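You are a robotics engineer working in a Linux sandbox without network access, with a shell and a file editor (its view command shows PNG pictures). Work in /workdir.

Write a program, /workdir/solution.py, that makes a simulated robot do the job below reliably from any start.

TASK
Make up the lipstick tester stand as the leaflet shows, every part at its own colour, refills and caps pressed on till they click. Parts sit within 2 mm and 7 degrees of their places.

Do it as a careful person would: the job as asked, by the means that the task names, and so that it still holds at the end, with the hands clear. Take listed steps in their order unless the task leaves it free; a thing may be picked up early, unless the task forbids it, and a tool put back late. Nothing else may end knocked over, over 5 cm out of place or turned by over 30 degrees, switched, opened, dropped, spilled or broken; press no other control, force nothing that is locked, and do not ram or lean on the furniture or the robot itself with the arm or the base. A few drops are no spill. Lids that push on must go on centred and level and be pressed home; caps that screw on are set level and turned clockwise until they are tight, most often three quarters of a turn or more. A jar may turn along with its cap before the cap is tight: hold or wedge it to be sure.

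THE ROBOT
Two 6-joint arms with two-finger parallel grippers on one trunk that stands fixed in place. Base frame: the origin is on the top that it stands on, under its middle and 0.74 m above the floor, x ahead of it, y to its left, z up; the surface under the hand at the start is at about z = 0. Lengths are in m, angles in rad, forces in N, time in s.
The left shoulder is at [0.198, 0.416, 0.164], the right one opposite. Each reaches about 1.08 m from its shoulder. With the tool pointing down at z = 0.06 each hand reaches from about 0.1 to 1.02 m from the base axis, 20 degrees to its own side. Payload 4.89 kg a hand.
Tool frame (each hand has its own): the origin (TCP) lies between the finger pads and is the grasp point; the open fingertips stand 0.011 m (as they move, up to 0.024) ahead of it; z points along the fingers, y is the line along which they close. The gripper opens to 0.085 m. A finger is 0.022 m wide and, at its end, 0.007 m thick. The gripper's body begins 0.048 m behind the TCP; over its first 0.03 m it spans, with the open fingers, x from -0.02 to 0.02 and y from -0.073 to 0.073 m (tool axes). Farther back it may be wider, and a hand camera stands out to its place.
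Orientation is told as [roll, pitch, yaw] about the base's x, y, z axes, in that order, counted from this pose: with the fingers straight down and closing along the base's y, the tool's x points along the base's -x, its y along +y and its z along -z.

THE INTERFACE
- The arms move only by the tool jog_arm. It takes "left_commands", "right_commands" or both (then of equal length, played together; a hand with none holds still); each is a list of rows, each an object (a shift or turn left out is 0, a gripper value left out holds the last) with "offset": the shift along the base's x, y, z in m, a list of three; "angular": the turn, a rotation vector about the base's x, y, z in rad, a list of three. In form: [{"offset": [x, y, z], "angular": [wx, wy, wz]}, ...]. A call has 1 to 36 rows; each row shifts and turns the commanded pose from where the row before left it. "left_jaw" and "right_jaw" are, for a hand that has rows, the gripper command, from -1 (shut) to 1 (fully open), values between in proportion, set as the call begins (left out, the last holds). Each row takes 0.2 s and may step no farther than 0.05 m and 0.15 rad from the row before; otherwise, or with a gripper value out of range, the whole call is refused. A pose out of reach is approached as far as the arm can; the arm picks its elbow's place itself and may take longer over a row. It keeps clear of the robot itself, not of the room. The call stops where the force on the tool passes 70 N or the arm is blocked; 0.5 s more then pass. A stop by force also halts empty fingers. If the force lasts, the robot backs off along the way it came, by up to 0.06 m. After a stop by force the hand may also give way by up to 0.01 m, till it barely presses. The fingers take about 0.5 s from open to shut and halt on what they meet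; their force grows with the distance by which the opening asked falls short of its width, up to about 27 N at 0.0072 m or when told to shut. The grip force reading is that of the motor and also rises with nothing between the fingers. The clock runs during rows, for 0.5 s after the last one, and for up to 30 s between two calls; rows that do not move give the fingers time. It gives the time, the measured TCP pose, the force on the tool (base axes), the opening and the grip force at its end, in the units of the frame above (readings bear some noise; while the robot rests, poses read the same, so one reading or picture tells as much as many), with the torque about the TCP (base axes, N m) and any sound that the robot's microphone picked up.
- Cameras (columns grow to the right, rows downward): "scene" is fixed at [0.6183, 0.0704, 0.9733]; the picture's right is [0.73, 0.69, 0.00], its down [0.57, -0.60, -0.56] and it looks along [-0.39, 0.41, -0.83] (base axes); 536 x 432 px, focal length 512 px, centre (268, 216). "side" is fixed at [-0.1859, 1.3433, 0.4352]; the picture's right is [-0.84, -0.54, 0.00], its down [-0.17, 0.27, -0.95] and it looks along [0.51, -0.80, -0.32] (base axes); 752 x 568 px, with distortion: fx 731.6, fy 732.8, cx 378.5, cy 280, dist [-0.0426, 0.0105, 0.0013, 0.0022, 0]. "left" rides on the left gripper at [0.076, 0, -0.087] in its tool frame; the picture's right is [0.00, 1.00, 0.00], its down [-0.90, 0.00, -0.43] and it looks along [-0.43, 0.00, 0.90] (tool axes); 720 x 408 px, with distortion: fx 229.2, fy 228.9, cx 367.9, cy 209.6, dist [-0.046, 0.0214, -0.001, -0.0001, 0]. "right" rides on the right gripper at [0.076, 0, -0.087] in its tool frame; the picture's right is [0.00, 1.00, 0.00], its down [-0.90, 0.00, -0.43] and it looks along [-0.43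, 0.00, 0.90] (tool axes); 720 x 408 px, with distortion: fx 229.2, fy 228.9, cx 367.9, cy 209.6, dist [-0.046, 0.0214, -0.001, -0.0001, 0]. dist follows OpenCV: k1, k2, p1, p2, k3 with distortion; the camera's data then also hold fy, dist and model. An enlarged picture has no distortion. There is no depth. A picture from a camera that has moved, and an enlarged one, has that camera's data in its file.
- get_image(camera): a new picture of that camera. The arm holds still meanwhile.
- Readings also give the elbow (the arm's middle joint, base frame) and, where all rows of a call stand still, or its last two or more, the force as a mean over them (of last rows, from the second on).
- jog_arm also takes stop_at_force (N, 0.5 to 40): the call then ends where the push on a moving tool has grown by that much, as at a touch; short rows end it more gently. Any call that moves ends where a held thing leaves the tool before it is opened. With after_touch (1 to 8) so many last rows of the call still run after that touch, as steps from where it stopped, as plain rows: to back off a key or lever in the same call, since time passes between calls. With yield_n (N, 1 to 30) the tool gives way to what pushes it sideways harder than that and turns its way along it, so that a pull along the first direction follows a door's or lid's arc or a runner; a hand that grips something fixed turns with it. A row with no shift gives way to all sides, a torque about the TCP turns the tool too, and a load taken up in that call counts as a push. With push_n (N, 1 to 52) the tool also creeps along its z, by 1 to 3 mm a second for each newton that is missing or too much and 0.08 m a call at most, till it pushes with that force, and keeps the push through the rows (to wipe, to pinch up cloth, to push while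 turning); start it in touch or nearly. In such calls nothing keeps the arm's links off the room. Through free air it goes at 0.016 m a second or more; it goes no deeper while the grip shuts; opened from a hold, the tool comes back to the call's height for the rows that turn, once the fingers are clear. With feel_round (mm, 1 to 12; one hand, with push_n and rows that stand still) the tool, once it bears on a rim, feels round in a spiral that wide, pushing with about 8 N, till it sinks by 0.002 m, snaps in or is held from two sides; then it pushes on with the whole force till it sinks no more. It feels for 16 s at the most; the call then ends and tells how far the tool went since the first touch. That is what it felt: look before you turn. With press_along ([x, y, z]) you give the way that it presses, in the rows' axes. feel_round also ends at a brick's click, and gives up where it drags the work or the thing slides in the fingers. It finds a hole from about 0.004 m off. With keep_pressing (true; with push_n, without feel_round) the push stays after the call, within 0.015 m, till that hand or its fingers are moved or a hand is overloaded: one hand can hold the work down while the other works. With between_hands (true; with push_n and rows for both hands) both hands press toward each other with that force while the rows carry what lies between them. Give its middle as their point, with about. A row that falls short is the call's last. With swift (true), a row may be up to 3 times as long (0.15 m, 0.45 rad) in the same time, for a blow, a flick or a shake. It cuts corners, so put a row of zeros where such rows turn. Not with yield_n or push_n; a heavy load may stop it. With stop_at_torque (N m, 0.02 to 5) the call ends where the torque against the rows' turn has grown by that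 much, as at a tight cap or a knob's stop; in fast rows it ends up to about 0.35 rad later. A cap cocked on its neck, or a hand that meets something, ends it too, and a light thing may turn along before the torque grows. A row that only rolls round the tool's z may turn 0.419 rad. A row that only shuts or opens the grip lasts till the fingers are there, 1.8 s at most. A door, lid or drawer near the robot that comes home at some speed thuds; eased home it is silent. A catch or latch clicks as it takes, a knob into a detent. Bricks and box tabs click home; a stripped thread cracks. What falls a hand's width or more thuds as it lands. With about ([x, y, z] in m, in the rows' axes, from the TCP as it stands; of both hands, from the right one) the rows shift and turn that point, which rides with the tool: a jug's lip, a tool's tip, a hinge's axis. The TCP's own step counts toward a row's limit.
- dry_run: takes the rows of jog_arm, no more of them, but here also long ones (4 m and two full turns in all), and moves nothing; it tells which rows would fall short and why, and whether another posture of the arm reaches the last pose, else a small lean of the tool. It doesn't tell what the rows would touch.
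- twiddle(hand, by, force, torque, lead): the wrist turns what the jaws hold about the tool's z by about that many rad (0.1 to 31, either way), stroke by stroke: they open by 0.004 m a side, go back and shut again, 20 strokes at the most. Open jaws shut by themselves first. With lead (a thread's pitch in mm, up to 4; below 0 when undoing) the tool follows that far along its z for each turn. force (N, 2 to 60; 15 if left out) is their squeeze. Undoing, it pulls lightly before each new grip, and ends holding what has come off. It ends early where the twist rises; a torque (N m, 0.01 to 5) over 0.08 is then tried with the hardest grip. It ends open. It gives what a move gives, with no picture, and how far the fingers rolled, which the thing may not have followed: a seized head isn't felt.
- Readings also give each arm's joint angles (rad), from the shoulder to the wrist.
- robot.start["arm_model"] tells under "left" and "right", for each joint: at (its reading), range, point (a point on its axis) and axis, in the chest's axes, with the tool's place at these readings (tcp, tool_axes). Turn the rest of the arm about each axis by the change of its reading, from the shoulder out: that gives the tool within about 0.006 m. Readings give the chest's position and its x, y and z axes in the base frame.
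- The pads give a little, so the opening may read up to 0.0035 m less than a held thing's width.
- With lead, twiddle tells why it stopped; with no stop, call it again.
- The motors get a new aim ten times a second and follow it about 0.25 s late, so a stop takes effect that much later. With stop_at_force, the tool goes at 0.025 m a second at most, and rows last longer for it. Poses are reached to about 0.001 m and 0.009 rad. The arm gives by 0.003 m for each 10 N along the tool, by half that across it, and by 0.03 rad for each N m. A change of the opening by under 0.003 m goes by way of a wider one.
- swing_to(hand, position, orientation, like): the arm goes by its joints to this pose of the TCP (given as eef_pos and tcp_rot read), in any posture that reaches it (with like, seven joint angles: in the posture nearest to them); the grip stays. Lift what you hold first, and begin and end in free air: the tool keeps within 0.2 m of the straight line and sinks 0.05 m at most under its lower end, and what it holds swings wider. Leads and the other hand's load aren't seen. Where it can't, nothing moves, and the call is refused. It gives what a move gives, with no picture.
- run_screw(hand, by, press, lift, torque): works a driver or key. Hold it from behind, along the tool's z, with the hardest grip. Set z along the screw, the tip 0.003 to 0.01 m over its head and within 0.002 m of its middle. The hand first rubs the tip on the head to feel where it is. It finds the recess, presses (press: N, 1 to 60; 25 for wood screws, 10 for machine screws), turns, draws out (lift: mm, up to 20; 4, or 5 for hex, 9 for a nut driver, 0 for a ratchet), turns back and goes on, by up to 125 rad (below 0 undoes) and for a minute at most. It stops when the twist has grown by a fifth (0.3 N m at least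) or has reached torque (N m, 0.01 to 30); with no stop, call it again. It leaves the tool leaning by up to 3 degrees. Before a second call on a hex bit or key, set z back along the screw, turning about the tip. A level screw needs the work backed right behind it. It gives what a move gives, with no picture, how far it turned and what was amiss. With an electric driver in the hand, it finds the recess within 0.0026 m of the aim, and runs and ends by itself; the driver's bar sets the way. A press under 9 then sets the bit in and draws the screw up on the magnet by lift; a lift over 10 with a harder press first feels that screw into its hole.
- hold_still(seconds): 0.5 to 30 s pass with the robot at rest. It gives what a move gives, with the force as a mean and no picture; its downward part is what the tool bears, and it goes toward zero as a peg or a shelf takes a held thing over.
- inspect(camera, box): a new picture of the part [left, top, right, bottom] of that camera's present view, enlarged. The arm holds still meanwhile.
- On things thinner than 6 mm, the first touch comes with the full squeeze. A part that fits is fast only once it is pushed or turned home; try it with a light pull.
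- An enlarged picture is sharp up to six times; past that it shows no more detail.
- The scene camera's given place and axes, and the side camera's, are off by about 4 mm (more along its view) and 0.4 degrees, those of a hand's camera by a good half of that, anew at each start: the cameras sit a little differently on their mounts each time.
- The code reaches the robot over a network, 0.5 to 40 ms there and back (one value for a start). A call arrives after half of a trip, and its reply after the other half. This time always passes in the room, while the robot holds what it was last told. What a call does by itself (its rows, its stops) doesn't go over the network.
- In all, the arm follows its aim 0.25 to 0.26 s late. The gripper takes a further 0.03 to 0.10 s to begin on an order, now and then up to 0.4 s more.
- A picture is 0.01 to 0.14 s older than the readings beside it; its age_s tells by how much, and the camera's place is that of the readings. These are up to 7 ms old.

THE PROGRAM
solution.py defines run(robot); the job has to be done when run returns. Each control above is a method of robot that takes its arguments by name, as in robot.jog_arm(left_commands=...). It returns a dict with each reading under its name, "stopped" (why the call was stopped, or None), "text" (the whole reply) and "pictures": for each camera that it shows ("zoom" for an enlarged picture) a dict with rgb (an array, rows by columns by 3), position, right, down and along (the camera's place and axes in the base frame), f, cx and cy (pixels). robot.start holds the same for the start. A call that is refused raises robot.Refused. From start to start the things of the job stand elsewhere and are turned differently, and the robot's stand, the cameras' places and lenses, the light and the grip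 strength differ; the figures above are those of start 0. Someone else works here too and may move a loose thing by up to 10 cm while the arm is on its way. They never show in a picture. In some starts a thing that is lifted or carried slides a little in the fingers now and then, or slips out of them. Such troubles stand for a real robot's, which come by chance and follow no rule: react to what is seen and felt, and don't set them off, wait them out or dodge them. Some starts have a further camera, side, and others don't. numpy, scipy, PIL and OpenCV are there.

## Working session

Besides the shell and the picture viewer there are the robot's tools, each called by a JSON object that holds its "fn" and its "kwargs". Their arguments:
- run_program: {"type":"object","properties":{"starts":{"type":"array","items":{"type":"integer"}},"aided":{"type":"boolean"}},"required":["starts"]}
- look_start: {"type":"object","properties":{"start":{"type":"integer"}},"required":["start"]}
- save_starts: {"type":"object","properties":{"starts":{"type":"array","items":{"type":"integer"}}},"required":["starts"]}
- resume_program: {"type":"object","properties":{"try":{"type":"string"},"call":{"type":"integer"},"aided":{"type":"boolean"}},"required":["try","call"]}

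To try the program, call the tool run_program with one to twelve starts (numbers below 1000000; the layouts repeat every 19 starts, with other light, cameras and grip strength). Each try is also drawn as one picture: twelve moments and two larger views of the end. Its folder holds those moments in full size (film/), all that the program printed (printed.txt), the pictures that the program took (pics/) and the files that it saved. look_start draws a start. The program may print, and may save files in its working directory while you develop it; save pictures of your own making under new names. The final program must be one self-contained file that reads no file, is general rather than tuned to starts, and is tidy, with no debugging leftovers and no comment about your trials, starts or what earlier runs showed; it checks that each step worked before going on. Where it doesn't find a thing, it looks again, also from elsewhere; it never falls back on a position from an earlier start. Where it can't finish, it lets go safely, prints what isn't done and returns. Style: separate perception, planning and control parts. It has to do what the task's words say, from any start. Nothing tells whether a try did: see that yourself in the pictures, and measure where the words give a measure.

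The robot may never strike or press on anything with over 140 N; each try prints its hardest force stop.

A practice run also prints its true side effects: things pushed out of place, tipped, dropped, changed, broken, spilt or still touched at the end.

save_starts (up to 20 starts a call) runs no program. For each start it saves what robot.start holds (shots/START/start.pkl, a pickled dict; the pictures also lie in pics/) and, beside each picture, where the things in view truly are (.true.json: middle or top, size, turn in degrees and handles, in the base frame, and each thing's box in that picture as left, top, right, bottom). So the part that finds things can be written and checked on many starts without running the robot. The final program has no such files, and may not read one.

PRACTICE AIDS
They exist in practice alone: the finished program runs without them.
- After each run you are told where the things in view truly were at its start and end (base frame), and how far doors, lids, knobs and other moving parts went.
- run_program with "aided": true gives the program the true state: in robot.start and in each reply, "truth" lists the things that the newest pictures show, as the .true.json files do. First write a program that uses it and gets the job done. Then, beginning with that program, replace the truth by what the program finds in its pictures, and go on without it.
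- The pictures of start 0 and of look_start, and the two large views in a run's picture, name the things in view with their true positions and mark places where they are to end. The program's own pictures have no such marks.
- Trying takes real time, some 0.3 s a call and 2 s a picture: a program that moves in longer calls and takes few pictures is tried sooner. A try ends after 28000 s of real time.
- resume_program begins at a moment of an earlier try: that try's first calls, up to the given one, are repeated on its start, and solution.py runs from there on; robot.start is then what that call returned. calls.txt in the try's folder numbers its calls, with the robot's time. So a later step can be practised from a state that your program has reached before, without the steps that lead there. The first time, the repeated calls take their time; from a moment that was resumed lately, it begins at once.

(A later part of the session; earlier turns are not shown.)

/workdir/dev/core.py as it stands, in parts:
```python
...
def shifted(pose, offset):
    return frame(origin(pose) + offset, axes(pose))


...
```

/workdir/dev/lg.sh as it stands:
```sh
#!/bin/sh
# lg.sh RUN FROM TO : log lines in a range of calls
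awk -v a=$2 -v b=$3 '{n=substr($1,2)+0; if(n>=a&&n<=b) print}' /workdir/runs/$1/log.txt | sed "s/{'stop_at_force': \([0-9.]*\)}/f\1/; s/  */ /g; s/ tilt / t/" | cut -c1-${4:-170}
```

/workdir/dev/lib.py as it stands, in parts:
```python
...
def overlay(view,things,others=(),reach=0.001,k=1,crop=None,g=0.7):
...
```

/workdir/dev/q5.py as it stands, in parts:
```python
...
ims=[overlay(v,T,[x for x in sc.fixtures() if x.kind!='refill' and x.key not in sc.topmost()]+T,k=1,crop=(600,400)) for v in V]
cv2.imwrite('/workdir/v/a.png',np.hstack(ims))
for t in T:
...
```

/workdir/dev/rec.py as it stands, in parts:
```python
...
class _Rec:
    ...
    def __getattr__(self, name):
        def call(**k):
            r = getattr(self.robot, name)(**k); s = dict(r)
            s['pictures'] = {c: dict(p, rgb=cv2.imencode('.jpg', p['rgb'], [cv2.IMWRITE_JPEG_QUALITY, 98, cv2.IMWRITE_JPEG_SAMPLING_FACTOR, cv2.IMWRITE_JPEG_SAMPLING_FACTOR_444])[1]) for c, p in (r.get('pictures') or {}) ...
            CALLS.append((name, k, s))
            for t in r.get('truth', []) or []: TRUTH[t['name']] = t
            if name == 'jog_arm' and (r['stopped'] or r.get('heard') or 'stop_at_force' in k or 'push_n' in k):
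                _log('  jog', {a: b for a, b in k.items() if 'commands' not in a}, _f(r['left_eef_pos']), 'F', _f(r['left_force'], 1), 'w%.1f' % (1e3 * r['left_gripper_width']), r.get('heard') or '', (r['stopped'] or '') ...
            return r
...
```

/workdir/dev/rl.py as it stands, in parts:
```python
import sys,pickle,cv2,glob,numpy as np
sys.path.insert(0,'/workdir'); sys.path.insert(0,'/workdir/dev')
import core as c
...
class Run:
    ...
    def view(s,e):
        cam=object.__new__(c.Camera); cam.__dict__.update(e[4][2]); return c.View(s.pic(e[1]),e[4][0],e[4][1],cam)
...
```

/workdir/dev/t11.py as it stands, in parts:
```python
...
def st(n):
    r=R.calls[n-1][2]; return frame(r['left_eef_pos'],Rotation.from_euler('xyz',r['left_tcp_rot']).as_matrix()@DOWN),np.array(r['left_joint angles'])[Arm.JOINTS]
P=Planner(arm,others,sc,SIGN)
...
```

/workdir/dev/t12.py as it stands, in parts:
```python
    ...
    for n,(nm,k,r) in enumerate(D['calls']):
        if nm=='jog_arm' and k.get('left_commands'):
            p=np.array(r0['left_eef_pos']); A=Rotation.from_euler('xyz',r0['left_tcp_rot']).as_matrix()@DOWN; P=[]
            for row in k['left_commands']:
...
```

{"fn": "run_program", "kwargs": {"starts": [182,193,194,195,196,197,198,199,200,201,202,203], "aided": true}}

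```text
start 182: the program ran to its end; ended at 627 s after 362 calls; force stops 0; side effects: none; picture: runs/035_start182/film.png
truly, at the start (base frame, m): black tester stand middle [0.254, 0.664, 0.013], turned 109.0 degrees; red lipstick case middle [0.393, 0.678, 0.018], turned -98.0 degrees; orange lipstick case middle [0.135, 0.574, 0.018], turned -136.0 degrees; pink lipstick case middle [0.449, 0.701, 0.018], turned 105.0 degrees; purple lipstick case middle [0.302, 0.492, 0.018], turned -44.0 degrees; cream header sign middle [0.462, 0.314, 0.055], turned -87.0 degrees; red lipstick refill middle [0.171, 0.239, 0.031], turned -154.0 degrees; red-topped cap middle [0.5, 0.873, 0.024], turned 125.0 degrees; orange lipstick refill middle [0.376, 0.52, 0.031], turned 57.0 degrees; orange-topped cap middle [0.328, 0.826, 0.024], turned -25.0 degrees; pink lipstick refill middle [0.301, 0.204, 0.031], turned 38.0 degrees; pink-topped cap middle [0.257, 0.856, 0.024], turned -74.0 degrees; purple lipstick refill middle [0.284, 0.344, 0.039], turned -90.0 degrees; purple-topped cap middle [0.373, 0.806, 0.024], turned -162.0 degrees; leaflet middle [0.639, 0.025, 0.133], turned -90.0 degrees; spray pump middle [0.355, 0.13, 0.057], turned -90.0 degrees
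truly, at the end (base frame, m): black tester stand middle [0.254, 0.664, 0.013], turned 109.0 degrees; red lipstick case middle [0.288, 0.603, 0.03], turned -71.0 degrees; orange lipstick case middle [0.272, 0.646, 0.03], turned -71.0 degrees; pink lipstick case middle [0.259, 0.69, 0.03], turned -161.0 degrees; purple lipstick case middle [0.243, 0.733, 0.03], turned -72.0 degrees; cream header sign middle [0.22, 0.652, 0.062], turned -71.0 degrees; red lipstick refill middle [0.288, 0.603, 0.059], turned 180.0 degrees; red-topped cap middle [0.288, 0.603, 0.074], turned -51.0 degrees; orange lipstick refill middle [0.272, 0.646, 0.059], turned 92.0 degrees; orange-topped cap middle [0.272, 0.646, 0.074], turned -35.0 degrees; pink lipstick refill middle [0.259, 0.69, 0.059], turned 58.0 degrees; pink-topped cap middle [0.259, 0.69, 0.074], turned -116.0 degrees; purple lipstick refill middle [0.243, 0.733, 0.059], turned 123.0 degrees; purple-topped cap middle [0.243, 0.733, 0.074], turned -98.0 degrees; leaflet middle [0.617, 0.617, 0.133], turned -90.0 degrees; refill holder middle [0.26, 0.32, 0.014], turned -90.0 degrees
#130 217s feel_round 
The tester stand is made up.
#362 627s end cpu 51 rss 235

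start 193: the program ran to its end; ended at 632 s after 365 calls; force stops 0; side effects: none; picture: runs/035_start193/film.png
truly, at the start (base frame, m): black tester stand middle [0.197, 0.692, 0.013], turned -77.0 degrees; red lipstick case middle [0.403, 0.529, 0.018], turned -145.0 degrees; orange lipstick case middle [0.465, 0.729, 0.018], turned -101.0 degrees; pink lipstick case middle [0.322, 0.538, 0.018], turned -146.0 degrees; purple lipstick case middle [0.377, 0.636, 0.018], turned -70.0 degrees; cream header sign middle [0.424, 0.254, 0.055], turned -53.0 degrees; red lipstick refill middle [0.18, 0.255, 0.031], turned -63.0 degrees; red-topped cap middle [0.307, 0.867, 0.024], turned -73.0 degrees; orange lipstick refill middle [0.173, 0.467, 0.031], turned -73.0 degrees; orange-topped cap middle [0.454, 0.791, 0.024], turned 106.0 degrees; pink lipstick refill middle [0.28, 0.241, 0.031], turned -112.0 degrees; pink-topped cap middle [0.362, 0.756, 0.024], turned -82.0 degrees; purple lipstick refill middle [0.21, 0.407, 0.031], turned 152.0 degrees; purple-topped cap middle [0.383, 0.797, 0.024], turned -70.0 degrees; spray pump middle [0.355, 0.13, 0.057], turned -90.0 degrees; leaflet middle [0.639, 0.025, 0.133], turned -90.0 degrees
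truly, at the end (base frame, m): black tester stand middle [0.197, 0.69, 0.013], turned -77.0 degrees; red lipstick case middle [0.17, 0.755, 0.03], turned 13.0 degrees; orange lipstick case middle [0.18, 0.711, 0.03], turned -77.0 degrees; pink lipstick case middle [0.191, 0.665, 0.03], turned -167.0 degrees; purple lipstick case middle [0.201, 0.621, 0.03], turned -167.0 degrees; cream header sign middle [0.232, 0.699, 0.062], turned -77.0 degrees; red lipstick refill middle [0.17, 0.755, 0.059], turned 69.0 degrees; red-topped cap middle [0.17, 0.755, 0.074], turned 15.0 degrees; orange lipstick refill middle [0.18, 0.711, 0.059], turned 14.0 degrees; orange-topped cap middle [0.18, 0.711, 0.074], turned -76.0 degrees; pink lipstick refill middle [0.191, 0.665, 0.059], turned -88.0 degrees; pink-topped cap middle [0.191, 0.665, 0.074], turned -24.0 degrees; purple lipstick refill middle [0.201, 0.621, 0.059], turned -166.0 degrees; purple-topped cap middle [0.201, 0.621, 0.074], turned -57.0 degrees; refill holder middle [0.26, 0.32, 0.014], turned -90.0 degrees
#81 126s feel_round 
#279 475s feel_round 
The tester stand is made up.
#365 632s end cpu 47 rss 235

start 194: the program ran to its end; ended at 580 s after 344 calls; force stops 0; side effects: none; picture: runs/035_start194/film.png
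truly, at the start (base frame, m): black tester stand middle [0.265, 0.585, 0.013], turned -153.0 degrees; red lipstick case middle [0.313, 0.736, 0.018], turned 140.0 degrees; orange lipstick case middle [0.235, 0.806, 0.018], turned 153.0 degrees; pink lipstick case middle [0.46, 0.723, 0.018], turned -179.0 degrees; purple lipstick case middle [0.288, 0.8, 0.018], turned 19.0 degrees; cream header sign middle [0.43, 0.289, 0.055], turned -95.0 degrees; red lipstick refill middle [0.256, 0.247, 0.031], turned -122.0 degrees; red-topped cap middle [0.325, 0.931, 0.024], turned -122.0 degrees; orange lipstick refill middle [0.201, 0.435, 0.038], turned -132.0 degrees; orange-topped cap middle [0.266, 0.877, 0.024], turned -68.0 degrees; pink lipstick refill middle [0.332, 0.281, 0.031], turned -78.0 degrees; pink-topped cap middle [0.442, 0.851, 0.024], turned -69.0 degrees; purple lipstick refill middle [0.367, 0.401, 0.031], turned -11.0 degrees; purple-topped cap middle [0.382, 0.72, 0.024], turned -124.0 degrees; spray pump middle [0.355, 0.13, 0.057], turned -90.0 degrees; leaflet middle [0.639, 0.025, 0.133], turned -90.0 degrees
truly, at the end (base frame, m): black tester stand middle [0.265, 0.585, 0.013], turned -153.0 degrees; red lipstick case middle [0.321, 0.628, 0.03], turned 118.0 degrees; orange lipstick case middle [0.28, 0.606, 0.03], turned 117.0 degrees; pink lipstick case middle [0.239, 0.585, 0.03], turned 27.0 degrees; purple lipstick case middle [0.198, 0.564, 0.03], turned -153.0 degrees; cream header sign middle [0.282, 0.553, 0.062], turned 27.0 degrees; red lipstick refill middle [0.321, 0.628, 0.059], turned 10.0 degrees; red-topped cap middle [0.321, 0.628, 0.074], turned -108.0 degrees; orange lipstick refill middle [0.28, 0.606, 0.059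], turned -134.0 degrees; orange-topped cap middle [0.28, 0.606, 0.074], turned -144.0 degrees; pink lipstick refill middle [0.239, 0.585, 0.059], turned 69.0 degrees; pink-topped cap middle [0.239, 0.585, 0.074], turned -13.0 degrees; purple lipstick refill middle [0.198, 0.564, 0.059], turned 45.0 degrees; purple-topped cap middle [0.198, 0.564, 0.074], turned 67.0 degrees; refill holder middle [0.241, 0.376, 0.014], turned -112.0 degrees; leaflet middle [0.61, 0.533, 0.133], turned -85.0 degrees
#118 180s feel_round 
The tester stand is made up.
#344 580s end cpu 40 rss 241

start 195: the program ran to its end; ended at 580 s after 336 calls; force stops 0; side effects: none; picture: runs/035_start195/film.png
truly, at the start (base frame, m): black tester stand middle [0.228, 0.116, 0.013], turned -97.0 degrees; red lipstick case middle [0.357, 0.246, 0.018], turned -84.0 degrees; orange lipstick case middle [0.366, 0.172, 0.018], turned -39.0 degrees; pink lipstick case middle [0.306, 0.323, 0.018], turned -92.0 degrees; purple lipstick case middle [0.225, 0.335, 0.018], turned -47.0 degrees; cream header sign middle [0.377, -0.228, 0.055], turned -80.0 degrees; red lipstick refill middle [0.138, -0.117, 0.031], turned -93.0 degrees; red-topped cap middle [0.304, 0.411, 0.024], turned -36.0 degrees; orange lipstick refill middle [0.111, -0.055, 0.031], turned -26.0 degrees; orange-topped cap middle [0.443, 0.367, 0.024], turned 64.0 degrees; pink lipstick refill middle [0.291, -0.252, 0.039], turned -98.0 degrees; pink-topped cap middle [0.385, 0.328, 0.024], turned 15.0 degrees; purple lipstick refill middle [0.195, -0.076, 0.031], turned -14.0 degrees; purple-topped cap middle [0.469, 0.194, 0.024], turned 28.0 degrees; leaflet middle [0.615, 0.133, 0.133],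 turned -85.0 degrees; slotted sign holder middle [0.377, -0.228, 0.009], turned -80.0 degrees
truly, at the end (base frame, m): black tester stand middle [0.228, 0.116, 0.013], turned -97.0 degrees; red lipstick case middle [0.224, 0.187, 0.03], turned 173.0 degrees; orange lipstick case middle [0.219, 0.14, 0.03], turned 83.0 degrees; pink lipstick case middle [0.214, 0.095, 0.03], turned 83.0 degrees; purple lipstick case middle [0.208, 0.048, 0.03], turned -96.0 degrees; cream header sign middle [0.264, 0.113, 0.062], turned -97.0 degrees; red lipstick refill middle [0.224, 0.187, 0.059], turned -85.0 degrees; red-topped cap middle [0.224, 0.187, 0.074], turned 2.0 degrees; orange lipstick refill middle [0.219, 0.14, 0.059], turned -3.0 degrees; orange-topped cap middle [0.219, 0.14, 0.074], turned 41.0 degrees; pink lipstick refill middle [0.214, 0.095, 0.059], turned -147.0 degrees; pink-topped cap middle [0.214, 0.095, 0.074], turned -172.0 degrees; purple lipstick refill middle [0.208, 0.048, 0.059], turned -110.0 degrees; purple-topped cap middle [0.208, 0.048, 0.074], turned -68.0 degrees; refill holder middle [0.27, -0.225, 0.014], turned -99.0 degrees; leaflet middle [0.615, 0.133, 0.133], turned -85.0 degrees
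#267 451s feel_round 
The tester stand is made up.
#336 580s end cpu 43 rss 256

start 196: the program ran to its end; ended at 654 s after 386 calls; force stops 0; side effects: none; picture: runs/035_start196/film.png
truly, at the start (base frame, m): black tester stand middle [0.217, 0.594, 0.013], turned -94.0 degrees; red lipstick case middle [0.388, 0.581, 0.018], turned 91.0 degrees; orange lipstick case middle [0.349, 0.692, 0.018], turned -62.0 degrees; pink lipstick case middle [0.225, 0.817, 0.018], turned -70.0 degrees; purple lipstick case middle [0.242, 0.926, 0.018], turned -109.0 degrees; cream header sign middle [0.378, 0.282, 0.055], turned -85.0 degrees; red lipstick refill middle [0.129, 0.208, 0.031], turned -122.0 degrees; red-topped cap middle [0.361, 0.932, 0.024], turned 88.0 degrees; orange lipstick refill middle [0.192, 0.346, 0.01], turned -163.0 degrees; orange-topped cap middle [0.401, 0.835, 0.024], turned 89.0 degrees; pink lipstick refill middle [0.32, 0.263, 0.031], turned -3.0 degrees; pink-topped cap middle [0.293, 0.752, 0.024], turned 88.0 degrees; purple lipstick refill middle [0.295, 0.379, 0.039], turned -87.0 degrees; purple-topped cap middle [0.444, 0.665, 0.024], turned 49.0 degrees; spray pump middle [0.355, 0.13, 0.057], turned -90.0 degrees; leaflet middle [0.639, 0.025, 0.133], turned -90.0 degrees
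truly, at the end (base frame, m): black tester stand middle [0.217, 0.594, 0.013], turned -94.0 degrees; red lipstick case middle [0.211, 0.664, 0.03], turned 86.0 degrees; orange lipstick case middle [0.207, 0.619, 0.03], turned -4.0 degrees; pink lipstick case middle [0.204, 0.573, 0.03], turned 86.0 degrees; purple lipstick case middle [0.2, 0.527, 0.03], turned -95.0 degrees; cream header sign middle [0.253, 0.592, 0.062], turned -94.0 degrees; red lipstick refill middle [0.211, 0.664, 0.059], turned 24.0 degrees; red-topped cap middle [0.211, 0.664, 0.074], turned 174.0 degrees; orange lipstick refill middle [0.207, 0.619, 0.059], turned -82.0 degrees; orange-topped cap middle [0.207, 0.619, 0.074], turned -139.0 degrees; pink lipstick refill middle [0.204, 0.573, 0.059], turned -142.0 degrees; pink-topped cap middle [0.204, 0.573, 0.074], turned 144.0 degrees; purple lipstick refill middle [0.2, 0.527, 0.059], turned -61.0 degrees; purple-topped cap middle [0.2, 0.527, 0.074], turned -62.0 degrees; refill holder middle [0.272, 0.354, 0.014], turned -87.0 degrees; leaflet middle [0.604, 0.504, 0.133], turned -89.0 degrees
#50 74s TROUBLE the part is not in the fingers
#51 75s TROUBLE the arm did not get where it was sent
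The tester stand is made up.
#386 654s end cpu 46 rss 235

start 197: the program ran to its end; ended at 720 s after 394 calls; force stops 0; side effects: none; picture: runs/035_start197/film.png
truly, at the start (base frame, m): black tester stand middle [0.289, 0.63, 0.013], turned 1.0 degrees; red lipstick case middle [0.355, 0.888, 0.018], turned -10.0 degrees; orange lipstick case middle [0.48, 0.561, 0.018], turned -136.0 degrees; pink lipstick case middle [0.295, 0.806, 0.018], turned 34.0 degrees; purple lipstick case middle [0.228, 0.772, 0.018], turned -51.0 degrees; cream header sign middle [0.414, 0.37, 0.055], turned -111.0 degrees; red lipstick refill middle [0.14, 0.3, 0.031], turned -109.0 degrees; red-topped cap middle [0.478, 0.918, 0.024], turned 40.0 degrees; orange lipstick refill middle [0.193, 0.454, 0.031], turned -76.0 degrees; orange-topped cap middle [0.461, 0.755, 0.024], turned -98.0 degrees; pink lipstick refill middle [0.338, 0.385, 0.031], turned 76.0 degrees; pink-topped cap middle [0.34, 0.789, 0.024], turned -12.0 degrees; purple lipstick refill middle [0.29, 0.395, 0.031], turned -150.0 degrees; purple-topped cap middle [0.408, 0.816, 0.024], turned 13.0 degrees; spray pump middle [0.355, 0.13, 0.057], turned -90.0 degrees; leaflet middle [0.639, 0.025, 0.133], turned -90.0 degrees
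truly, at the end (base frame, m): black tester stand middle [0.289, 0.63, 0.013], turned 1.0 degrees; red lipstick case middle [0.22, 0.617, 0.03], turned 1.0 degrees; orange lipstick case middle [0.266, 0.617, 0.03], turned 92.0 degrees; pink lipstick case middle [0.312, 0.618, 0.03], turned -88.0 degrees; purple lipstick case middle [0.358, 0.62, 0.03], turned 1.0 degrees; cream header sign middle [0.288, 0.666, 0.062], turned 1.0 degrees; red lipstick refill middle [0.22, 0.617, 0.059], turned 27.0 degrees; red-topped cap middle [0.22, 0.617, 0.074], turned -138.0 degrees; orange lipstick refill middle [0.266, 0.617, 0.059], turned 31.0 degrees; orange-topped cap middle [0.266, 0.617, 0.074], turned 82.0 degrees; pink lipstick refill middle [0.312, 0.618, 0.059], turned 92.0 degrees; pink-topped cap middle [0.312, 0.618, 0.074], turned 19.0 degrees; purple lipstick refill middle [0.358, 0.62, 0.059], turned -74.0 degrees; purple-topped cap middle [0.358, 0.62, 0.074], turned -165.0 degrees; leaflet middle [0.629, 0.624, 0.133], turned -92.0 degrees; slotted sign holder middle [0.414, 0.37, 0.009], turned -111.0 degrees
#52 87s TROUBLE the fingers did not close on the part
#325 586s feel_round 
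#347 626s feel_round 
The tester stand is made up.
#394 720s end cpu 58 rss 235

start 198: the program ran to its end; ended at 678 s after 376 calls; force stops 0; side effects: none; picture: runs/035_start198/film.png
truly, at the start (base frame, m): black tester stand middle [0.288, 0.567, 0.013], turned -27.0 degrees; red lipstick case middle [0.159, 0.841, 0.018], turned 76.0 degrees; orange lipstick case middle [0.279, 0.739, 0.018], turned 42.0 degrees; pink lipstick case middle [0.233, 0.78, 0.018], turned 81.0 degrees; purple lipstick case middle [0.271, 0.692, 0.018], turned 46.0 degrees; cream header sign middle [0.36, 0.329, 0.055], turned -93.0 degrees; red lipstick refill middle [0.172, 0.171, 0.031], turned 55.0 degrees; red-topped cap middle [0.299, 0.817, 0.024], turned -102.0 degrees; orange lipstick refill middle [0.158, 0.266, 0.009], turned -134.0 degrees; orange-topped cap middle [0.303, 0.859, 0.024], turned -57.0 degrees; pink lipstick refill middle [0.283, 0.308, 0.039], turned -75.0 degrees; pink-topped cap middle [0.364, 0.766, 0.024], turned 161.0 degrees; purple lipstick refill middle [0.271, 0.354, 0.039], turned -75.0 degrees; purple-topped cap middle [0.376, 0.71, 0.024], turned -104.0 degrees; spray pump middle [0.355, 0.08, 0.057], turned -90.0 degrees; pump holder middle [0.355, 0.08, 0.041], turned -90.0 degrees
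truly, at the end (base frame, m): black tester stand middle [0.288, 0.567, 0.013], turned -27.0 degrees; red lipstick case middle [0.222, 0.588, 0.03], turned 153.0 degrees; orange lipstick case middle [0.262, 0.568, 0.03], turned 153.0 degrees; pink lipstick case middle [0.303, 0.546, 0.03], turned 63.0 degrees; purple lipstick case middle [0.345, 0.525, 0.03], turned 153.0 degrees; cream header sign middle [0.304, 0.599, 0.062], turned -27.0 degrees; red lipstick refill middle [0.222, 0.588, 0.059], turned -77.0 degrees; red-topped cap middle [0.222, 0.588, 0.074], turned 111.0 degrees; orange lipstick refill middle [0.262, 0.568, 0.059], turned 119.0 degrees; orange-topped cap middle [0.262, 0.568, 0.074], turned 50.0 degrees; pink lipstick refill middle [0.303, 0.546, 0.059], turned -72.0 degrees; pink-topped cap middle [0.303, 0.546, 0.074], turned 29.0 degrees; purple lipstick refill middle [0.345, 0.525, 0.059], turned -103.0 degrees; purple-topped cap middle [0.345, 0.525, 0.074], turned -131.0 degrees; refill holder middle [0.254, 0.324, 0.014], turned -75.0 degrees; slotted sign holder middle [0.358, 0.329, 0.009], turned -93.0 degrees
#80 122s TROUBLE the part is not where it was
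The tester stand is made up.
#376 678s end cpu 53 rss 242

start 199: the program ran to its end; ended at 589 s after 345 calls; force stops 0; side effects: none; picture: runs/035_start199/film.png
truly, at the start (base frame, m): black tester stand middle [0.278, 0.521, 0.013], turned -178.0 degrees; red lipstick case middle [0.111, 0.655, 0.018], turned -138.0 degrees; orange lipstick case middle [0.443, 0.672, 0.018], turned 91.0 degrees; pink lipstick case middle [0.234, 0.724, 0.018], turned 41.0 degrees; purple lipstick case middle [0.368, 0.824, 0.018], turned -16.0 degrees; cream header sign middle [0.367, 0.316, 0.055], turned -90.0 degrees; red lipstick refill middle [0.151, 0.26, 0.031], turned -61.0 degrees; red-topped cap middle [0.288, 0.868, 0.024], turned -108.0 degrees; orange lipstick refill middle [0.243, 0.409, 0.031], turned 128.0 degrees; orange-topped cap middle [0.404, 0.87, 0.024], turned -138.0 degrees; pink lipstick refill middle [0.278, 0.253, 0.039], turned -103.0 degrees; pink-topped cap middle [0.338, 0.632, 0.024], turned 176.0 degrees; purple lipstick refill middle [0.294, 0.396, 0.031], turned -165.0 degrees; purple-topped cap middle [0.285, 0.7, 0.024], turned -151.0 degrees; leaflet middle [0.639, 0.025, 0.133], turned -90.0 degrees; spray pump middle [0.355, 0.13, 0.057], turned -90.0 degrees
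truly, at the end (base frame, m): black tester stand middle [0.278, 0.521, 0.013], turned -178.0 degrees; red lipstick case middle [0.347, 0.536, 0.03], turned -178.0 degrees; orange lipstick case middle [0.301, 0.534, 0.03], turned 91.0 degrees; pink lipstick case middle [0.254, 0.533, 0.03], turned 91.0 degrees; purple lipstick case middle [0.209, 0.532, 0.03], turned 92.0 degrees; cream header sign middle [0.279, 0.486, 0.062], turned 2.0 degrees; red lipstick refill middle [0.347, 0.536, 0.059], turned -29.0 degrees; red-topped cap middle [0.347, 0.536, 0.074], turned -122.0 degrees; orange lipstick refill middle [0.301, 0.534, 0.059], turned 130.0 degrees; orange-topped cap middle [0.301, 0.534, 0.074], turned 106.0 degrees; pink lipstick refill middle [0.254, 0.533, 0.059], turned -41.0 degrees; pink-topped cap middle [0.254, 0.533, 0.074], turned -93.0 degrees; purple lipstick refill middle [0.209, 0.532, 0.059], turned -103.0 degrees; purple-topped cap middle [0.209, 0.532, 0.074], turned 16.0 degrees; slotted sign holder middle [0.368, 0.316, 0.009], turned -90.0 degrees; leaflet middle [0.593, 0.583, 0.133], turned -91.0 degrees
The tester stand is made up.
#345 589s end cpu 41 rss 235

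start 200: the program ran to its end; ended at 655 s after 369 calls; force stops 0; side effects: none; picture: runs/035_start200/film.png
truly, at the start (base frame, m): black tester stand middle [0.183, 0.663, 0.013], turned -57.0 degrees; red lipstick case middle [0.3, 0.822, 0.018], turned 141.0 degrees; orange lipstick case middle [0.477, 0.929, 0.018], turned -123.0 degrees; pink lipstick case middle [0.223, 0.847, 0.018], turned -56.0 degrees; purple lipstick case middle [0.185, 0.457, 0.018], turned 85.0 degrees; cream header sign middle [0.412, 0.288, 0.055], turned -87.0 degrees; red lipstick refill middle [0.257, 0.257, 0.039], turned -90.0 degrees; red-topped cap middle [0.397, 0.881, 0.024], turned -101.0 degrees; orange-topped cap middle [0.326, 0.876, 0.024], turned 56.0 degrees; pink lipstick refill middle [0.305, 0.257, 0.039], turned -90.0 degrees; pink-topped cap middle [0.359, 0.749, 0.024], turned 34.0 degrees; purple lipstick refill middle [0.312, 0.506, 0.031], turned 45.0 degrees; purple-topped cap middle [0.416, 0.607, 0.024], turned 9.0 degrees; spray pump middle [0.355, 0.13, 0.057], turned -90.0 degrees; leaflet middle [0.639, 0.025, 0.133], turned -90.0 degrees; pump holder middle [0.355, 0.13, 0.041], turned -90.0 degrees
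truly, at the end (base frame, m): black tester stand middle [0.183, 0.663, 0.013], turned -57.0 degrees; red lipstick case middle [0.135, 0.714, 0.03], turned -147.0 degrees; orange lipstick case middle [0.161, 0.676, 0.03], turned 33.0 degrees; pink lipstick case middle [0.186, 0.637, 0.03], turned -147.0 degrees; purple lipstick case middle [0.211, 0.599, 0.03], turned 123.0 degrees; cream header sign middle [0.213, 0.683, 0.062], turned -57.0 degrees; red lipstick refill middle [0.135, 0.714, 0.059], turned 108.0 degrees; red-topped cap middle [0.135, 0.714, 0.074], turned 8.0 degrees; orange lipstick refill middle [0.161, 0.676, 0.059], turned 36.0 degrees; orange-topped cap middle [0.161, 0.676, 0.074], turned -166.0 degrees; pink lipstick refill middle [0.186, 0.637, 0.059], turned 33.0 degrees; pink-topped cap middle [0.186, 0.637, 0.074], turned 51.0 degrees; purple lipstick refill middle [0.211, 0.599, 0.059], turned 123.0 degrees; purple-topped cap middle [0.211, 0.599, 0.074], turned -19.0 degrees; leaflet middle [0.576, 0.604, 0.133], turned -87.0 degrees
The tester stand is made up.
#369 655s end cpu 52 rss 242

start 201: the program ran to its end; ended at 671 s after 388 calls; force stops 0; side effects: none; picture: runs/035_start201/film.png
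truly, at the start (base frame, m): black tester stand middle [0.254, 0.664, 0.013], turned 109.0 degrees; red lipstick case middle [0.393, 0.678, 0.018], turned -98.0 degrees; orange lipstick case middle [0.135, 0.574, 0.018], turned -136.0 degrees; pink lipstick case middle [0.449, 0.701, 0.018], turned 105.0 degrees; purple lipstick case middle [0.302, 0.492, 0.018], turned -44.0 degrees; cream header sign middle [0.462, 0.314, 0.055], turned -87.0 degrees; red lipstick refill middle [0.171, 0.239, 0.031], turned -154.0 degrees; red-topped cap middle [0.5, 0.873, 0.024], turned 125.0 degrees; orange lipstick refill middle [0.376, 0.52, 0.031], turned 57.0 degrees; orange-topped cap middle [0.328, 0.826, 0.024], turned -25.0 degrees; pink lipstick refill middle [0.301, 0.204, 0.031], turned 38.0 degrees; pink-topped cap middle [0.257, 0.856, 0.024], turned -74.0 degrees; purple lipstick refill middle [0.284, 0.344, 0.039], turned -90.0 degrees; purple-topped cap middle [0.373, 0.806, 0.024], turned -162.0 degrees; spray pump middle [0.355, 0.13, 0.057], turned -90.0 degrees; leaflet middle [0.639, 0.025, 0.133], turned -90.0 degrees
truly, at the end (base frame, m): black tester stand middle [0.254, 0.664, 0.013], turned 108.0 degrees; red lipstick case middle [0.287, 0.603, 0.03], turned -72.0 degrees; orange lipstick case middle [0.273, 0.646, 0.03], turned -72.0 degrees; pink lipstick case middle [0.258, 0.689, 0.03], turned -161.0 degrees; purple lipstick case middle [0.243, 0.734, 0.03], turned -71.0 degrees; cream header sign middle [0.22, 0.652, 0.062], turned -72.0 degrees; red lipstick refill middle [0.287, 0.603, 0.059], turned 175.0 degrees; red-topped cap middle [0.287, 0.603, 0.074], turned 113.0 degrees; orange lipstick refill middle [0.273, 0.646, 0.059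], turned 81.0 degrees; orange-topped cap middle [0.273, 0.646, 0.074], turned -35.0 degrees; pink lipstick refill middle [0.258, 0.689, 0.059], turned 59.0 degrees; pink-topped cap middle [0.258, 0.689, 0.074], turned 3.0 degrees; purple lipstick refill middle [0.243, 0.734, 0.059], turned 108.0 degrees; purple-topped cap middle [0.243, 0.734, 0.074], turned -98.0 degrees; leaflet middle [0.617, 0.617, 0.133], turned -90.0 degrees; refill holder middle [0.26, 0.32, 0.014], turned -90.0 degrees
#61 95s feel_round 
#104 171s feel_round 
#200 342s feel_round 
#222 379s feel_round 
#250 433s feel_round 
#316 542s feel_round 
The tester stand is made up.
#388 671s end cpu 57 rss 242

start 202: the program ran to its end; ended at 490 s after 271 calls; force stops 0; side effects: none; picture: runs/035_start202/film.png
truly, at the start (base frame, m): black tester stand middle [0.269, 0.546, 0.013], turned -108.0 degrees; red lipstick case middle [0.171, 0.704, 0.018], turned -12.0 degrees; orange lipstick case middle [0.397, 0.802, 0.018], turned -30.0 degrees; pink lipstick case middle [0.304, 0.871, 0.018], turned -71.0 degrees; purple lipstick case middle [0.106, 0.638, 0.018], turned -9.0 degrees; cream header sign middle [0.383, 0.293, 0.055], turned -80.0 degrees; red lipstick refill middle [0.09, 0.266, 0.031], turned -101.0 degrees; red-topped cap middle [0.417, 0.921, 0.024], turned 105.0 degrees; orange lipstick refill middle [0.134, 0.317, 0.031], turned -135.0 degrees; orange-topped cap middle [0.272, 0.825, 0.024], turned -6.0 degrees; pink lipstick refill middle [0.177, 0.221, 0.031], turned -90.0 degrees; pink-topped cap middle [0.386, 0.855, 0.024], turned -129.0 degrees; purple lipstick refill middle [0.335, 0.345, 0.018], turned -13.0 degrees; purple-topped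 cap middle [0.366, 0.722, 0.024], turned -10.0 degrees; spray pump middle [0.355, 0.13, 0.057], turned -90.0 degrees; leaflet middle [0.639, 0.025, 0.133], turned -90.0 degrees
truly, at the end (base frame, m): black tester stand middle [0.269, 0.546, 0.013], turned -108.0 degrees; red lipstick case middle [0.279, 0.615, 0.03], turned -18.0 degrees; orange lipstick case middle [0.264, 0.572, 0.03], turned -18.0 degrees; pink lipstick case middle [0.25, 0.528, 0.03], turned -18.0 degrees; purple lipstick case middle [0.236, 0.484, 0.03], turned -108.0 degrees; cream header sign middle [0.383, 0.293, 0.055], turned -80.0 degrees; red lipstick refill middle [0.09, 0.266, 0.031], turned -101.0 degrees; red-topped cap middle [0.417, 0.921, 0.024], turned 105.0 degrees; orange lipstick refill middle [0.135, 0.781, 0.031], turned 33.0 degrees; orange-topped cap middle [0.272, 0.825, 0.024], turned -6.0 degrees; pink lipstick refill middle [0.25, 0.528, 0.059], turned -4.0 degrees; pink-topped cap middle [0.386, 0.855, 0.024], turned -129.0 degrees; purple lipstick refill middle [0.236, 0.484, 0.059], turned 91.0 degrees; purple-topped cap middle [0.366, 0.722, 0.024], turned -10.0 degrees
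#61 102s feel_round 
#164 291s feel_round 
#231 422s TROUBLE the part does not go in
#234 428s TROUBLE the part is not where it was
#259 480s TROUBLE the arm did not get where it was sent
#260 481s TROUBLE the arm did not get where it was sent
#261 482s TROUBLE the arm did not get where it was sent
Not done: red refill, orange refill, red cap, orange cap, pink cap, purple cap, sign
#271 490s end cpu 39 rss 235

start 203: the program ran to its end; ended at 737 s after 405 calls; force stops 0; side effects: none; picture: runs/035_start203/film.png
truly, at the start (base frame, m): black tester stand middle [0.242, 0.665, 0.013], turned -90.0 degrees; red lipstick case middle [0.359, 0.595, 0.018], turned 31.0 degrees; orange lipstick case middle [0.142, 0.746, 0.018], turned 101.0 degrees; pink lipstick case middle [0.527, 0.881, 0.018], turned 11.0 degrees; purple lipstick case middle [0.426, 0.664, 0.018], turned -140.0 degrees; cream header sign middle [0.392, 0.301, 0.055], turned -89.0 degrees; red lipstick refill middle [0.334, 0.241, 0.031], turned 151.0 degrees; red-topped cap middle [0.205, 0.886, 0.024], turned 115.0 degrees; orange lipstick refill middle [0.217, 0.44, 0.031], turned 69.0 degrees; orange-topped cap middle [0.397, 0.827, 0.024], turned 140.0 degrees; pink lipstick refill middle [0.166, 0.259, 0.039], turned -122.0 degrees; pink-topped cap middle [0.345, 0.737, 0.024], turned -87.0 degrees; purple lipstick refill middle [0.192, 0.299, 0.039], turned -122.0 degrees; purple-topped cap middle [0.352, 0.865, 0.024], turned -69.0 degrees; spray pump middle [0.355, 0.13, 0.057], turned -90.0 degrees; leaflet middle [0.639, 0.025, 0.133], turned -90.0 degrees
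truly, at the end (base frame, m): black tester stand middle [0.24, 0.665, 0.013], turned -91.0 degrees; red lipstick case middle [0.23, 0.735, 0.03], turned 89.0 degrees; orange lipstick case middle [0.229, 0.689, 0.03], turned 89.0 degrees; pink lipstick case middle [0.229, 0.643, 0.03], turned 89.0 degrees; purple lipstick case middle [0.228, 0.596, 0.03], turned 89.0 degrees; cream header sign middle [0.277, 0.664, 0.062], turned -91.0 degrees; red lipstick refill middle [0.23, 0.735, 0.059], turned 76.0 degrees; red-topped cap middle [0.23, 0.735, 0.074], turned 169.0 degrees; orange lipstick refill middle [0.229, 0.689, 0.059], turned 147.0 degrees; orange-topped cap middle [0.229, 0.689, 0.074], turned -84.0 degrees; pink lipstick refill middle [0.229, 0.643, 0.059], turned 13.0 degrees; pink-topped cap middle [0.229, 0.643, 0.074], turned -57.0 degrees; purple lipstick refill middle [0.228, 0.596, 0.059], turned -137.0 degrees; purple-topped cap middle [0.228, 0.596, 0.074], turned -84.0 degrees; leaflet middle [0.576, 0.492, 0.133], turned -90.0 degrees; refill holder middle [0.159, 0.293, 0.014], turned -121.0 degrees
#53 85s feel_round 
#62 115s TROUBLE the part is not where it was
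#159 302s feel_round 
The tester stand is made up.
#405 737s end cpu 58 rss 239
```

```bash
cd /workdir; sh dev/lg.sh 035_start202 185 271 200 | grep -v "see_stand stand" | sed "s/\['head pan, tilt'\]//" | cut -c1-190 | head -90
```

```text
#185 328s jog f4 (251.3 529.9 99.4) F (0.0 -0.6 0.0) w16.0 
#185 328s press_home 
#186 334s jog f5 (251.4 529.3 77.1) F (-0.4 -0.9 0.6) w16.0 snap STOP 25 touch 
#186 334s release 
#190 337s see_seated 1 pink refill s0.77 d(0.1 0.1 0.1) a(0.0 0.0 0.0) err (-0.3 0.8 0.6) t0/0
#190 337s bring_home [('refill', 'orange')]
#190 337s transfer c3.1 lean 40 doubt 0.0 direct True
#194 348s see_loose orange refill s0.90 d(-0.3 -1.2 0.0) a(0.0 0.0 0.0) err (-0.5 -0.3 0.5) t0/0
#196 352s jog f4 (144.7 306.4 55.0) F (0.3 0.2 0.1) w34.3 
#197 353s jog f4 (140.7 310.0 48.5) F (0.5 0.6 0.3) w34.3 
#199 354s see_gripped orange refill s0.79 d(-0.5 -0.6 0.0) a(0.0 0.0 0.0) err (-0.7 -0.6 0.5) t0/0
#200 355s line_up 
#202 361s see_held orange refill s0.86 d(-0.1 -0.5 -11.5) a(-2.5 0.8 -0.0) err (-0.3 -1.6 -11.0) t3/1
#204 364s see_held orange refill s0.85 d(-0.0 0.1 0.0) a(0.0 -0.0 0.0) err (0.8 -0.6 -11.5) t0/1
#206 367s jog f4 (266.8 580.4 118.1) F (0.6 -0.3 0.2) w15.6 
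#207 367s see_held orange refill s0.82 d(0.0 -0.0 0.0) a(-0.0 0.0 0.0) err (0.8 -1.3 -11.7) t0/2
#208 368s jog f4 (267.3 579.6 111.1) F (-0.4 0.0 -0.5) w15.6 
#208 368s press_home 
#209 375s jog f5 (266.4 579.3 81.1) F (-0.4 -0.7 -0.1) w15.6 
#210 378s line_up 
#212 379s see_held orange refill s0.86 d(-0.0 0.0 0.0) a(-0.0 0.0 0.0) err (0.3 -0.9 -11.6) t0/1
#214 383s jog f4 (267.0 580.2 116.6) F (-0.2 0.6 0.2) w15.6 
#215 383s see_held orange refill s0.87 d(0.0 -0.0 0.0) a(-0.0 0.0 -0.0) err (1.0 -1.6 -11.2) t0/1
#216 384s jog f4 (267.0 580.3 112.4) F (-0.4 0.0 0.4) w15.6 
#216 384s press_home 
#217 391s jog f5 (266.8 579.8 79.4) F (-0.1 0.6 -0.1) w15.6 
#218 394s set_down 
#220 398s see_held orange refill s0.75 d(0.0 0.1 -0.0) a(0.0 -0.0 0.0) err (0.6 -1.2 -11.5) t0/1
#221 400s jog f3 (172.2 681.2 68.3) F (0.3 -0.2 0.8) w15.6 
#222 403s jog f2 (171.5 680.8 55.4) F (-0.3 0.9 -0.4) w15.6 
#225 406s review 
#225 406s stand_views 
#231 422s see_seated 3 orange case s0.84 d(-0.3 0.9 0.6) a(0.0 0.0 0.0) err (-0.3 0.7 0.6) t0/0
#231 422s see_seated 3 red case s0.76 d(0.4 0.2 0.7) a(0.0 0.0 0.0) err (-0.3 0.7 0.7) t0/0
#231 422s see_seated 3 pink refill s0.68 d(-0.3 -0.2 -0.5) a(0.0 0.0 0.0) err (-0.6 -0.1 0.0) t0/0
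#231 422s see_seated 3 purple refill s0.55 d(0.0 -0.3 -0.6) a(0.0 0.0 0.0) err (-0.6 0.1 -0.1) t0/0
#231 422s TROUBLE the part does not go in
#231 422s bring_home [('refill', 'orange')]
#231 422s transfer c1.1 lean 10 doubt 0.0 direct True
#234 428s see_loose None
#234 428s TROUBLE the part is not where it was
#234 428s bring_home [('refill', 'orange')]
#234 428s search [('refill', 'orange')]
#242 447s locate_stand stand s0.68 d(-0.0 -0.3 0.0) a(0.0 0.0 -0.3) err (-0.8 -0.1 0.0) t0/0
#242 447s find_parts pink cap 0.75 err (0.6 -0.2 0.0) t0/0; orange refill 0.66 err (-0.4 0.4 -0.6) tilt 97/97; purple cap 0.64 err (0.0 -0.7 0.0) tilt 0/0; red cap 0.55 err (0.8 -0.0 0.0) ti
#242 447s transfer c18.5 lean 68 doubt 2.6 direct False
#244 456s see_loose orange refill s0.92 d(-0.1 -0.4 0.0) a(0.0 -0.0 -2.4) err (-0.5 0.0 -0.6) t97/97
#246 459s jog f4 (178.0 738.4 39.9) F (-1.0 -1.0 -0.1) w34.5 
#247 461s jog f4 (176.2 734.9 33.4) F (0.0 -0.8 -0.6) w34.5 
#249 462s see_gripped orange refill s0.80 d(-0.9 0.6 0.2) a(0.0 0.0 0.0) err (-0.9 0.6 0.7) t97/96
#250 463s set_down 
#252 470s see_held orange refill s0.80 d(-0.0 0.1 0.2) a(0.3 0.5 0.0) err (-1.0 -1.3 0.4) t0/1
#253 472s jog f3 (154.5 769.4 30.8) F (-0.5 0.2 0.4) w20.7 
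#254 474s jog f2 (155.9 769.3 23.8) F (0.6 0.1 0.0) w20.7 STOP 10 touch 
#257 478s bring_home [('refill', 'orange')]
#257 478s transfer c1.4 lean 20 doubt 0.0 direct True
#259 480s TROUBLE the arm did not get where it was sent
#259 480s bring_home [('refill', 'red')]
#259 480s transfer c1.6 lean 30 doubt 0.0 direct True
#260 481s TROUBLE the arm did not get where it was sent
#260 481s bring_home [('refill', 'red')]
#260 481s search [('refill', 'red')]
#261 482s TROUBLE the arm did not get where it was sent
#261 482s bring_home [('refill', 'red')]
#261 482s search [('refill', 'red')]
#262 483s TROUBLE the arm did not get where it was sent
#262 483s bring_home [('refill', 'orange')]
#262 483s search [('refill', 'orange')]
#263 484s TROUBLE the arm did not get where it was sent
#263 484s bring_home [('refill', 'orange')]
#263 484s search [('refill', 'orange')]
#264 484s TROUBLE the arm did not get where it was sent
#264 484s bring_home [('refill', 'orange')]
#264 484s search [('refill', 'orange')]
#265 485s TROUBLE the arm did not get where it was sent
#265 485s bring_home [('refill', 'red')]
#265 485s search [('refill', 'red')]
#266 486s TROUBLE the arm did not get where it was sent
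#266 486s bring_home [('refill', 'red')]
#266 486s search [('refill', 'red')]
#267 487s TROUBLE the arm did not get where it was sent
#267 487s bring_home [('refill', 'red')]
#267 487s search [('refill', 'red')]
#268 488s TROUBLE the arm did not get where it was sent
#268 488s bring_home [('refill', 'orange')]
#268 488s search [('refill', 'orange')]
#269 488s TROUBLE the arm did not get where it was sent
#269 488s bring_home [('refill', 'orange')]
#269 488s search [('refill', 'orange')]
#270 489s TROUBLE the arm did not get where it was sent
```

```bash
cd /workdir; python3 - <<'E'
import sys; sys.path.insert(0,'/workdir/dev')
from rl import *
R=Run('035_start202')
for n in range(254,272):
    nm,k,r=R.calls[n-1]
    if nm=='jog_arm':
        rows=k['left_commands']; print(n,len(rows),np.sum([x.get('offset',[0,0,0]) for x in rows],0).round(3),r['stopped'],r['left_eef_pos'],np.round(r['left_tcp_rot'],2),r['left_force'],r['left_gripper_width'],np.round(r['left_joint angles'],2),[ (a,r[a]) for a in r if 'reach' in a])
print(R.calls[258][2]['text'][:900])
ims=[]
for n in (199,202,207):
    e=[x for x in R.events if x[1]==n and x[0] in('see_held','see_gripped')][0]; v=R.view(e); T=e[5]['orange lipstick refill']; t=e[3]
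    ims.append(overlay(v,[t],crop=(360,360))); 
    ims.append(overlay(v,[c.replace(t,pose=c.shifted(t.pose,T['centre']-t.middle))],crop=(360,360)))
cv2.imwrite('/workdir/v/a.png',np.hstack(ims[1:]))
E
```

```text
254 12 [ 0.    -0.    -0.012] stopped in row 10 (left hand): the force on the tool changed by as much as was asked; the commanded pose now lies on the row's line, as far along as the tool got [0.1559, 0.7693, 0.0238] [ 0.02  1.18 -0.51] [0.6, 0.1, 0.0] 0.0207 [-1.05  0.64  0.    2.52  3.18  2.75 -1.6 ] []
255 2 [0 0 0] None [0.1556, 0.769, 0.0238] [ 0.02  1.18 -0.51] [0.1, -0.4, 0.5] 0.0297 [-1.05  0.64  0.    2.52  3.18  2.75 -1.6 ] []
256 4 [0.    0.    0.015] None [0.1551, 0.7694, 0.0381] [ 0.02  1.18 -0.51] [-0.3, -0.4, -0.6] 0.0297 [-1.06  0.58  0.    2.52  3.14  2.75 -1.6 ] []
257 2 [0.    0.    0.025] None [0.1554, 0.7681, 0.063] [ 0.02  1.18 -0.51] [-0.3, 0.2, 0.9] 0.0297 [-1.05  0.48  0.    2.53  3.04  2.75 -1.6 ] []
258 2 [0 0 0] None [0.1554, 0.768, 0.0634] [ 0.02  1.18 -0.51] [0.3, 1.2, -0.2] 0.0343 [-1.05  0.47  0.    2.53  3.03  2.75 -1.59] []
259 18 [0.004 0.011 0.043] None [0.1561, 0.7686, 0.0713] [ 0.02  1.18 -0.51] [0.0, 0.7, -0.2] 0.0343 [-1.05  0.44  0.    2.53  3.    2.75 -1.59] [('left hand out of reach, approached as far as the arm can', "row 1 (row 1: the arm would meet the robot's body; short by 0.01 m and 0.0 rad)")]
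260 28 [-0.057 -0.538  0.031] None [0.1561, 0.7686, 0.0714] [ 0.02  1.18 -0.51] [-1.1, -0.2, 0.0] 0.0343 [-1.05  0.44  0.    2.53  3.    2.75 -1.59] [('left hand out of reach, approached as far as the arm can', "row 1 (row 1: the arm would meet the robot's body; short by 0.02 m and 0.0 rad)")]
261 26 [-0.045 -0.578  0.129] None [0.1561, 0.7687, 0.0714] [ 0.02  1.18 -0.51] [0.1, -0.2, 0.5] 0.0343 [-1.05  0.44  0.    2.53  3.    2.75 -1.59] [('left hand out of reach, approached as far as the arm can', "row 1 (row 1: the arm would meet the robot's body; short by 0.018 m and 0.0 rad)")]
262 26 [-0.045 -0.578  0.129] None [0.156, 0.7688, 0.0723] [ 0.02  1.18 -0.51] [0.3, -0.7, 0.6] 0.0343 [-1.05  0.44  0.    2.53  2.99  2.75 -1.59] [('left hand out of reach, approached as far as the arm can', "row 1 (row 1: the arm would meet the robot's body; short by 0.018 m and 0.0 rad)")]
263 25 [0.01  0.07  0.128] None [0.156, 0.7688, 0.0723] [ 0.02  1.18 -0.51] [0.0, 0.2, -0.1] 0.0343 [-1.05  0.44  0.    2.53  2.99  2.75 -1.59] [('left hand out of reach, approached as far as the arm can', "row 1 (row 1: the arm would meet the robot's body; short by 0.02 m and 0.0 rad)")]
264 25 [0.01  0.07  0.128] None [0.156, 0.7688, 0.0723] [ 0.02  1.18 -0.51] [0.7, 0.7, -1.1] 0.0343 [-1.05  0.44  0.    2.53  2.99  2.75 -1.59] [('left hand out of reach, approached as far as the arm can', "row 1 (row 1: the arm would meet the robot's body; short by 0.019 m and 0.0 rad)")]
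265 25 [0.01  0.07  0.128] None [0.156, 0.7688, 0.0723] [ 0.02  1.18 -0.51] [-1.1, -0.5, -0.3] 0.0343 [-1.05  0.44  0.    2.53  2.99  2.75 -1.59] [('left hand out of reach, approached as far as the arm can', "row 1 (row 1: the arm would meet the robot's body; short by 0.02 m and 0.0 rad)")]
266 26 [-0.045 -0.578  0.128] None [0.156, 0.7689, 0.0723] [ 0.02  1.18 -0.51] [-0.2, -0.1, 0.2] 0.0343 [-1.05  0.44  0.    2.53  2.99  2.75 -1.59] [('left hand out of reach, approached as far as the arm can', "row 1 (row 1: the arm would meet the robot's body; short by 0.019 m and 0.0 rad)")]
267 26 [-0.045 -0.578  0.128] None [0.156, 0.7688, 0.0723] [ 0.02  1.18 -0.51] [-0.4, 0.6, 0.5] 0.0343 [-1.05  0.44  0.    2.53  2.99  2.75 -1.59] [('left hand out of reach, approached as far as the arm can', "row 1 (row 1: the arm would meet the robot's body; short by 0.018 m and 0.0 rad)")]
268 26 [-0.045 -0.578  0.128] None [0.156, 0.7688, 0.0723] [ 0.02  1.18 -0.51] [-0.1, -0.5, -0.4] 0.0343 [-1.05  0.44  0.    2.53  2.99  2.75 -1.59] [('left hand out of reach, approached as far as the arm can', "row 1 (row 1: the arm would meet the robot's body; short by 0.021 m and 0.0 rad)")]
269 25 [0.01  0.07  0.128] None [0.156, 0.7688, 0.0723] [ 0.02  1.18 -0.51] [-0.1, 0.0, -0.8] 0.0343 [-1.05  0.44  0.    2.53  2.99  2.75 -1.59] [('left hand out of reach, approached as far as the arm can', "row 1 (row 1: the arm would meet the robot's body; short by 0.019 m and 0.0 rad)")]
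270 25 [0.01  0.07  0.128] None [0.156, 0.7689, 0.0723] [ 0.02  1.18 -0.51] [-0.9, 0.2, -0.4] 0.0343 [-1.05  0.44  0.    2.53  2.99  2.75 -1.59] [('left hand out of reach, approached as far as the arm can', "row 1 (row 1: the arm would meet the robot's body; short by 0.018 m and 0.0 rad)")]
271 21 [ 0.128 -0.21   0.168] None [0.156, 0.7689, 0.0723] [ 0.02  1.18 -0.51] [-0.1, 1.1, 0.1] 0.0343 [-1.05  0.44  0.    2.53  2.99  2.75 -1.59] [('left hand out of reach, approached as far as the arm can', "row 1 (row 1: the arm would meet the robot's body; short by 0.02 m and 0.0 rad)")]
time: 480.0
left_eef_pos: [0.1561, 0.7686, 0.0713]
left_tcp_rot: [0.016, 1.176, -0.513]
left_force: [0.0, 0.7, -0.2]
left_torque: [-0.02, -0.04, 0.02]
left_gripper_width: 0.0343
left_gripper_force: 0.1
left_joint angles: [-1.052, 0.442, 0.0, 2.531, 2.998, 2.747, -1.592]
left_elbow: [0.1588, 0.5737, 0.5473]
left hand out of reach, approached as far as the arm can: row 1 (row 1: the arm would meet the robot's body; short by 0.01 m and 0.0 rad)
right_eef_pos: [0.506, -0.0237, 0.8825]
right_tcp_rot: [1.571, -0.883, -1.073]
right_force: [-0.2, 0.7, -0.3]
right_torque: [0.02, 0.01, 0.01]
right_gripper_width: 0.0849
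right_gripper_force: 0.1
right_joint angles: [0.503, -0.003, 0.0, 1.058, 2.625, 1.576, 0.688]
right_elbow: [0.0589, -0.4129, 0.5895]
left joints allow a turn about the tool's z of: [0.0, -2.269]
chest position: [-0.0, -0.0, 0.1639]
chest axes: [[1.0, 0.0, 0.0], [0.0, 1.0, 0.0], [0.0
```

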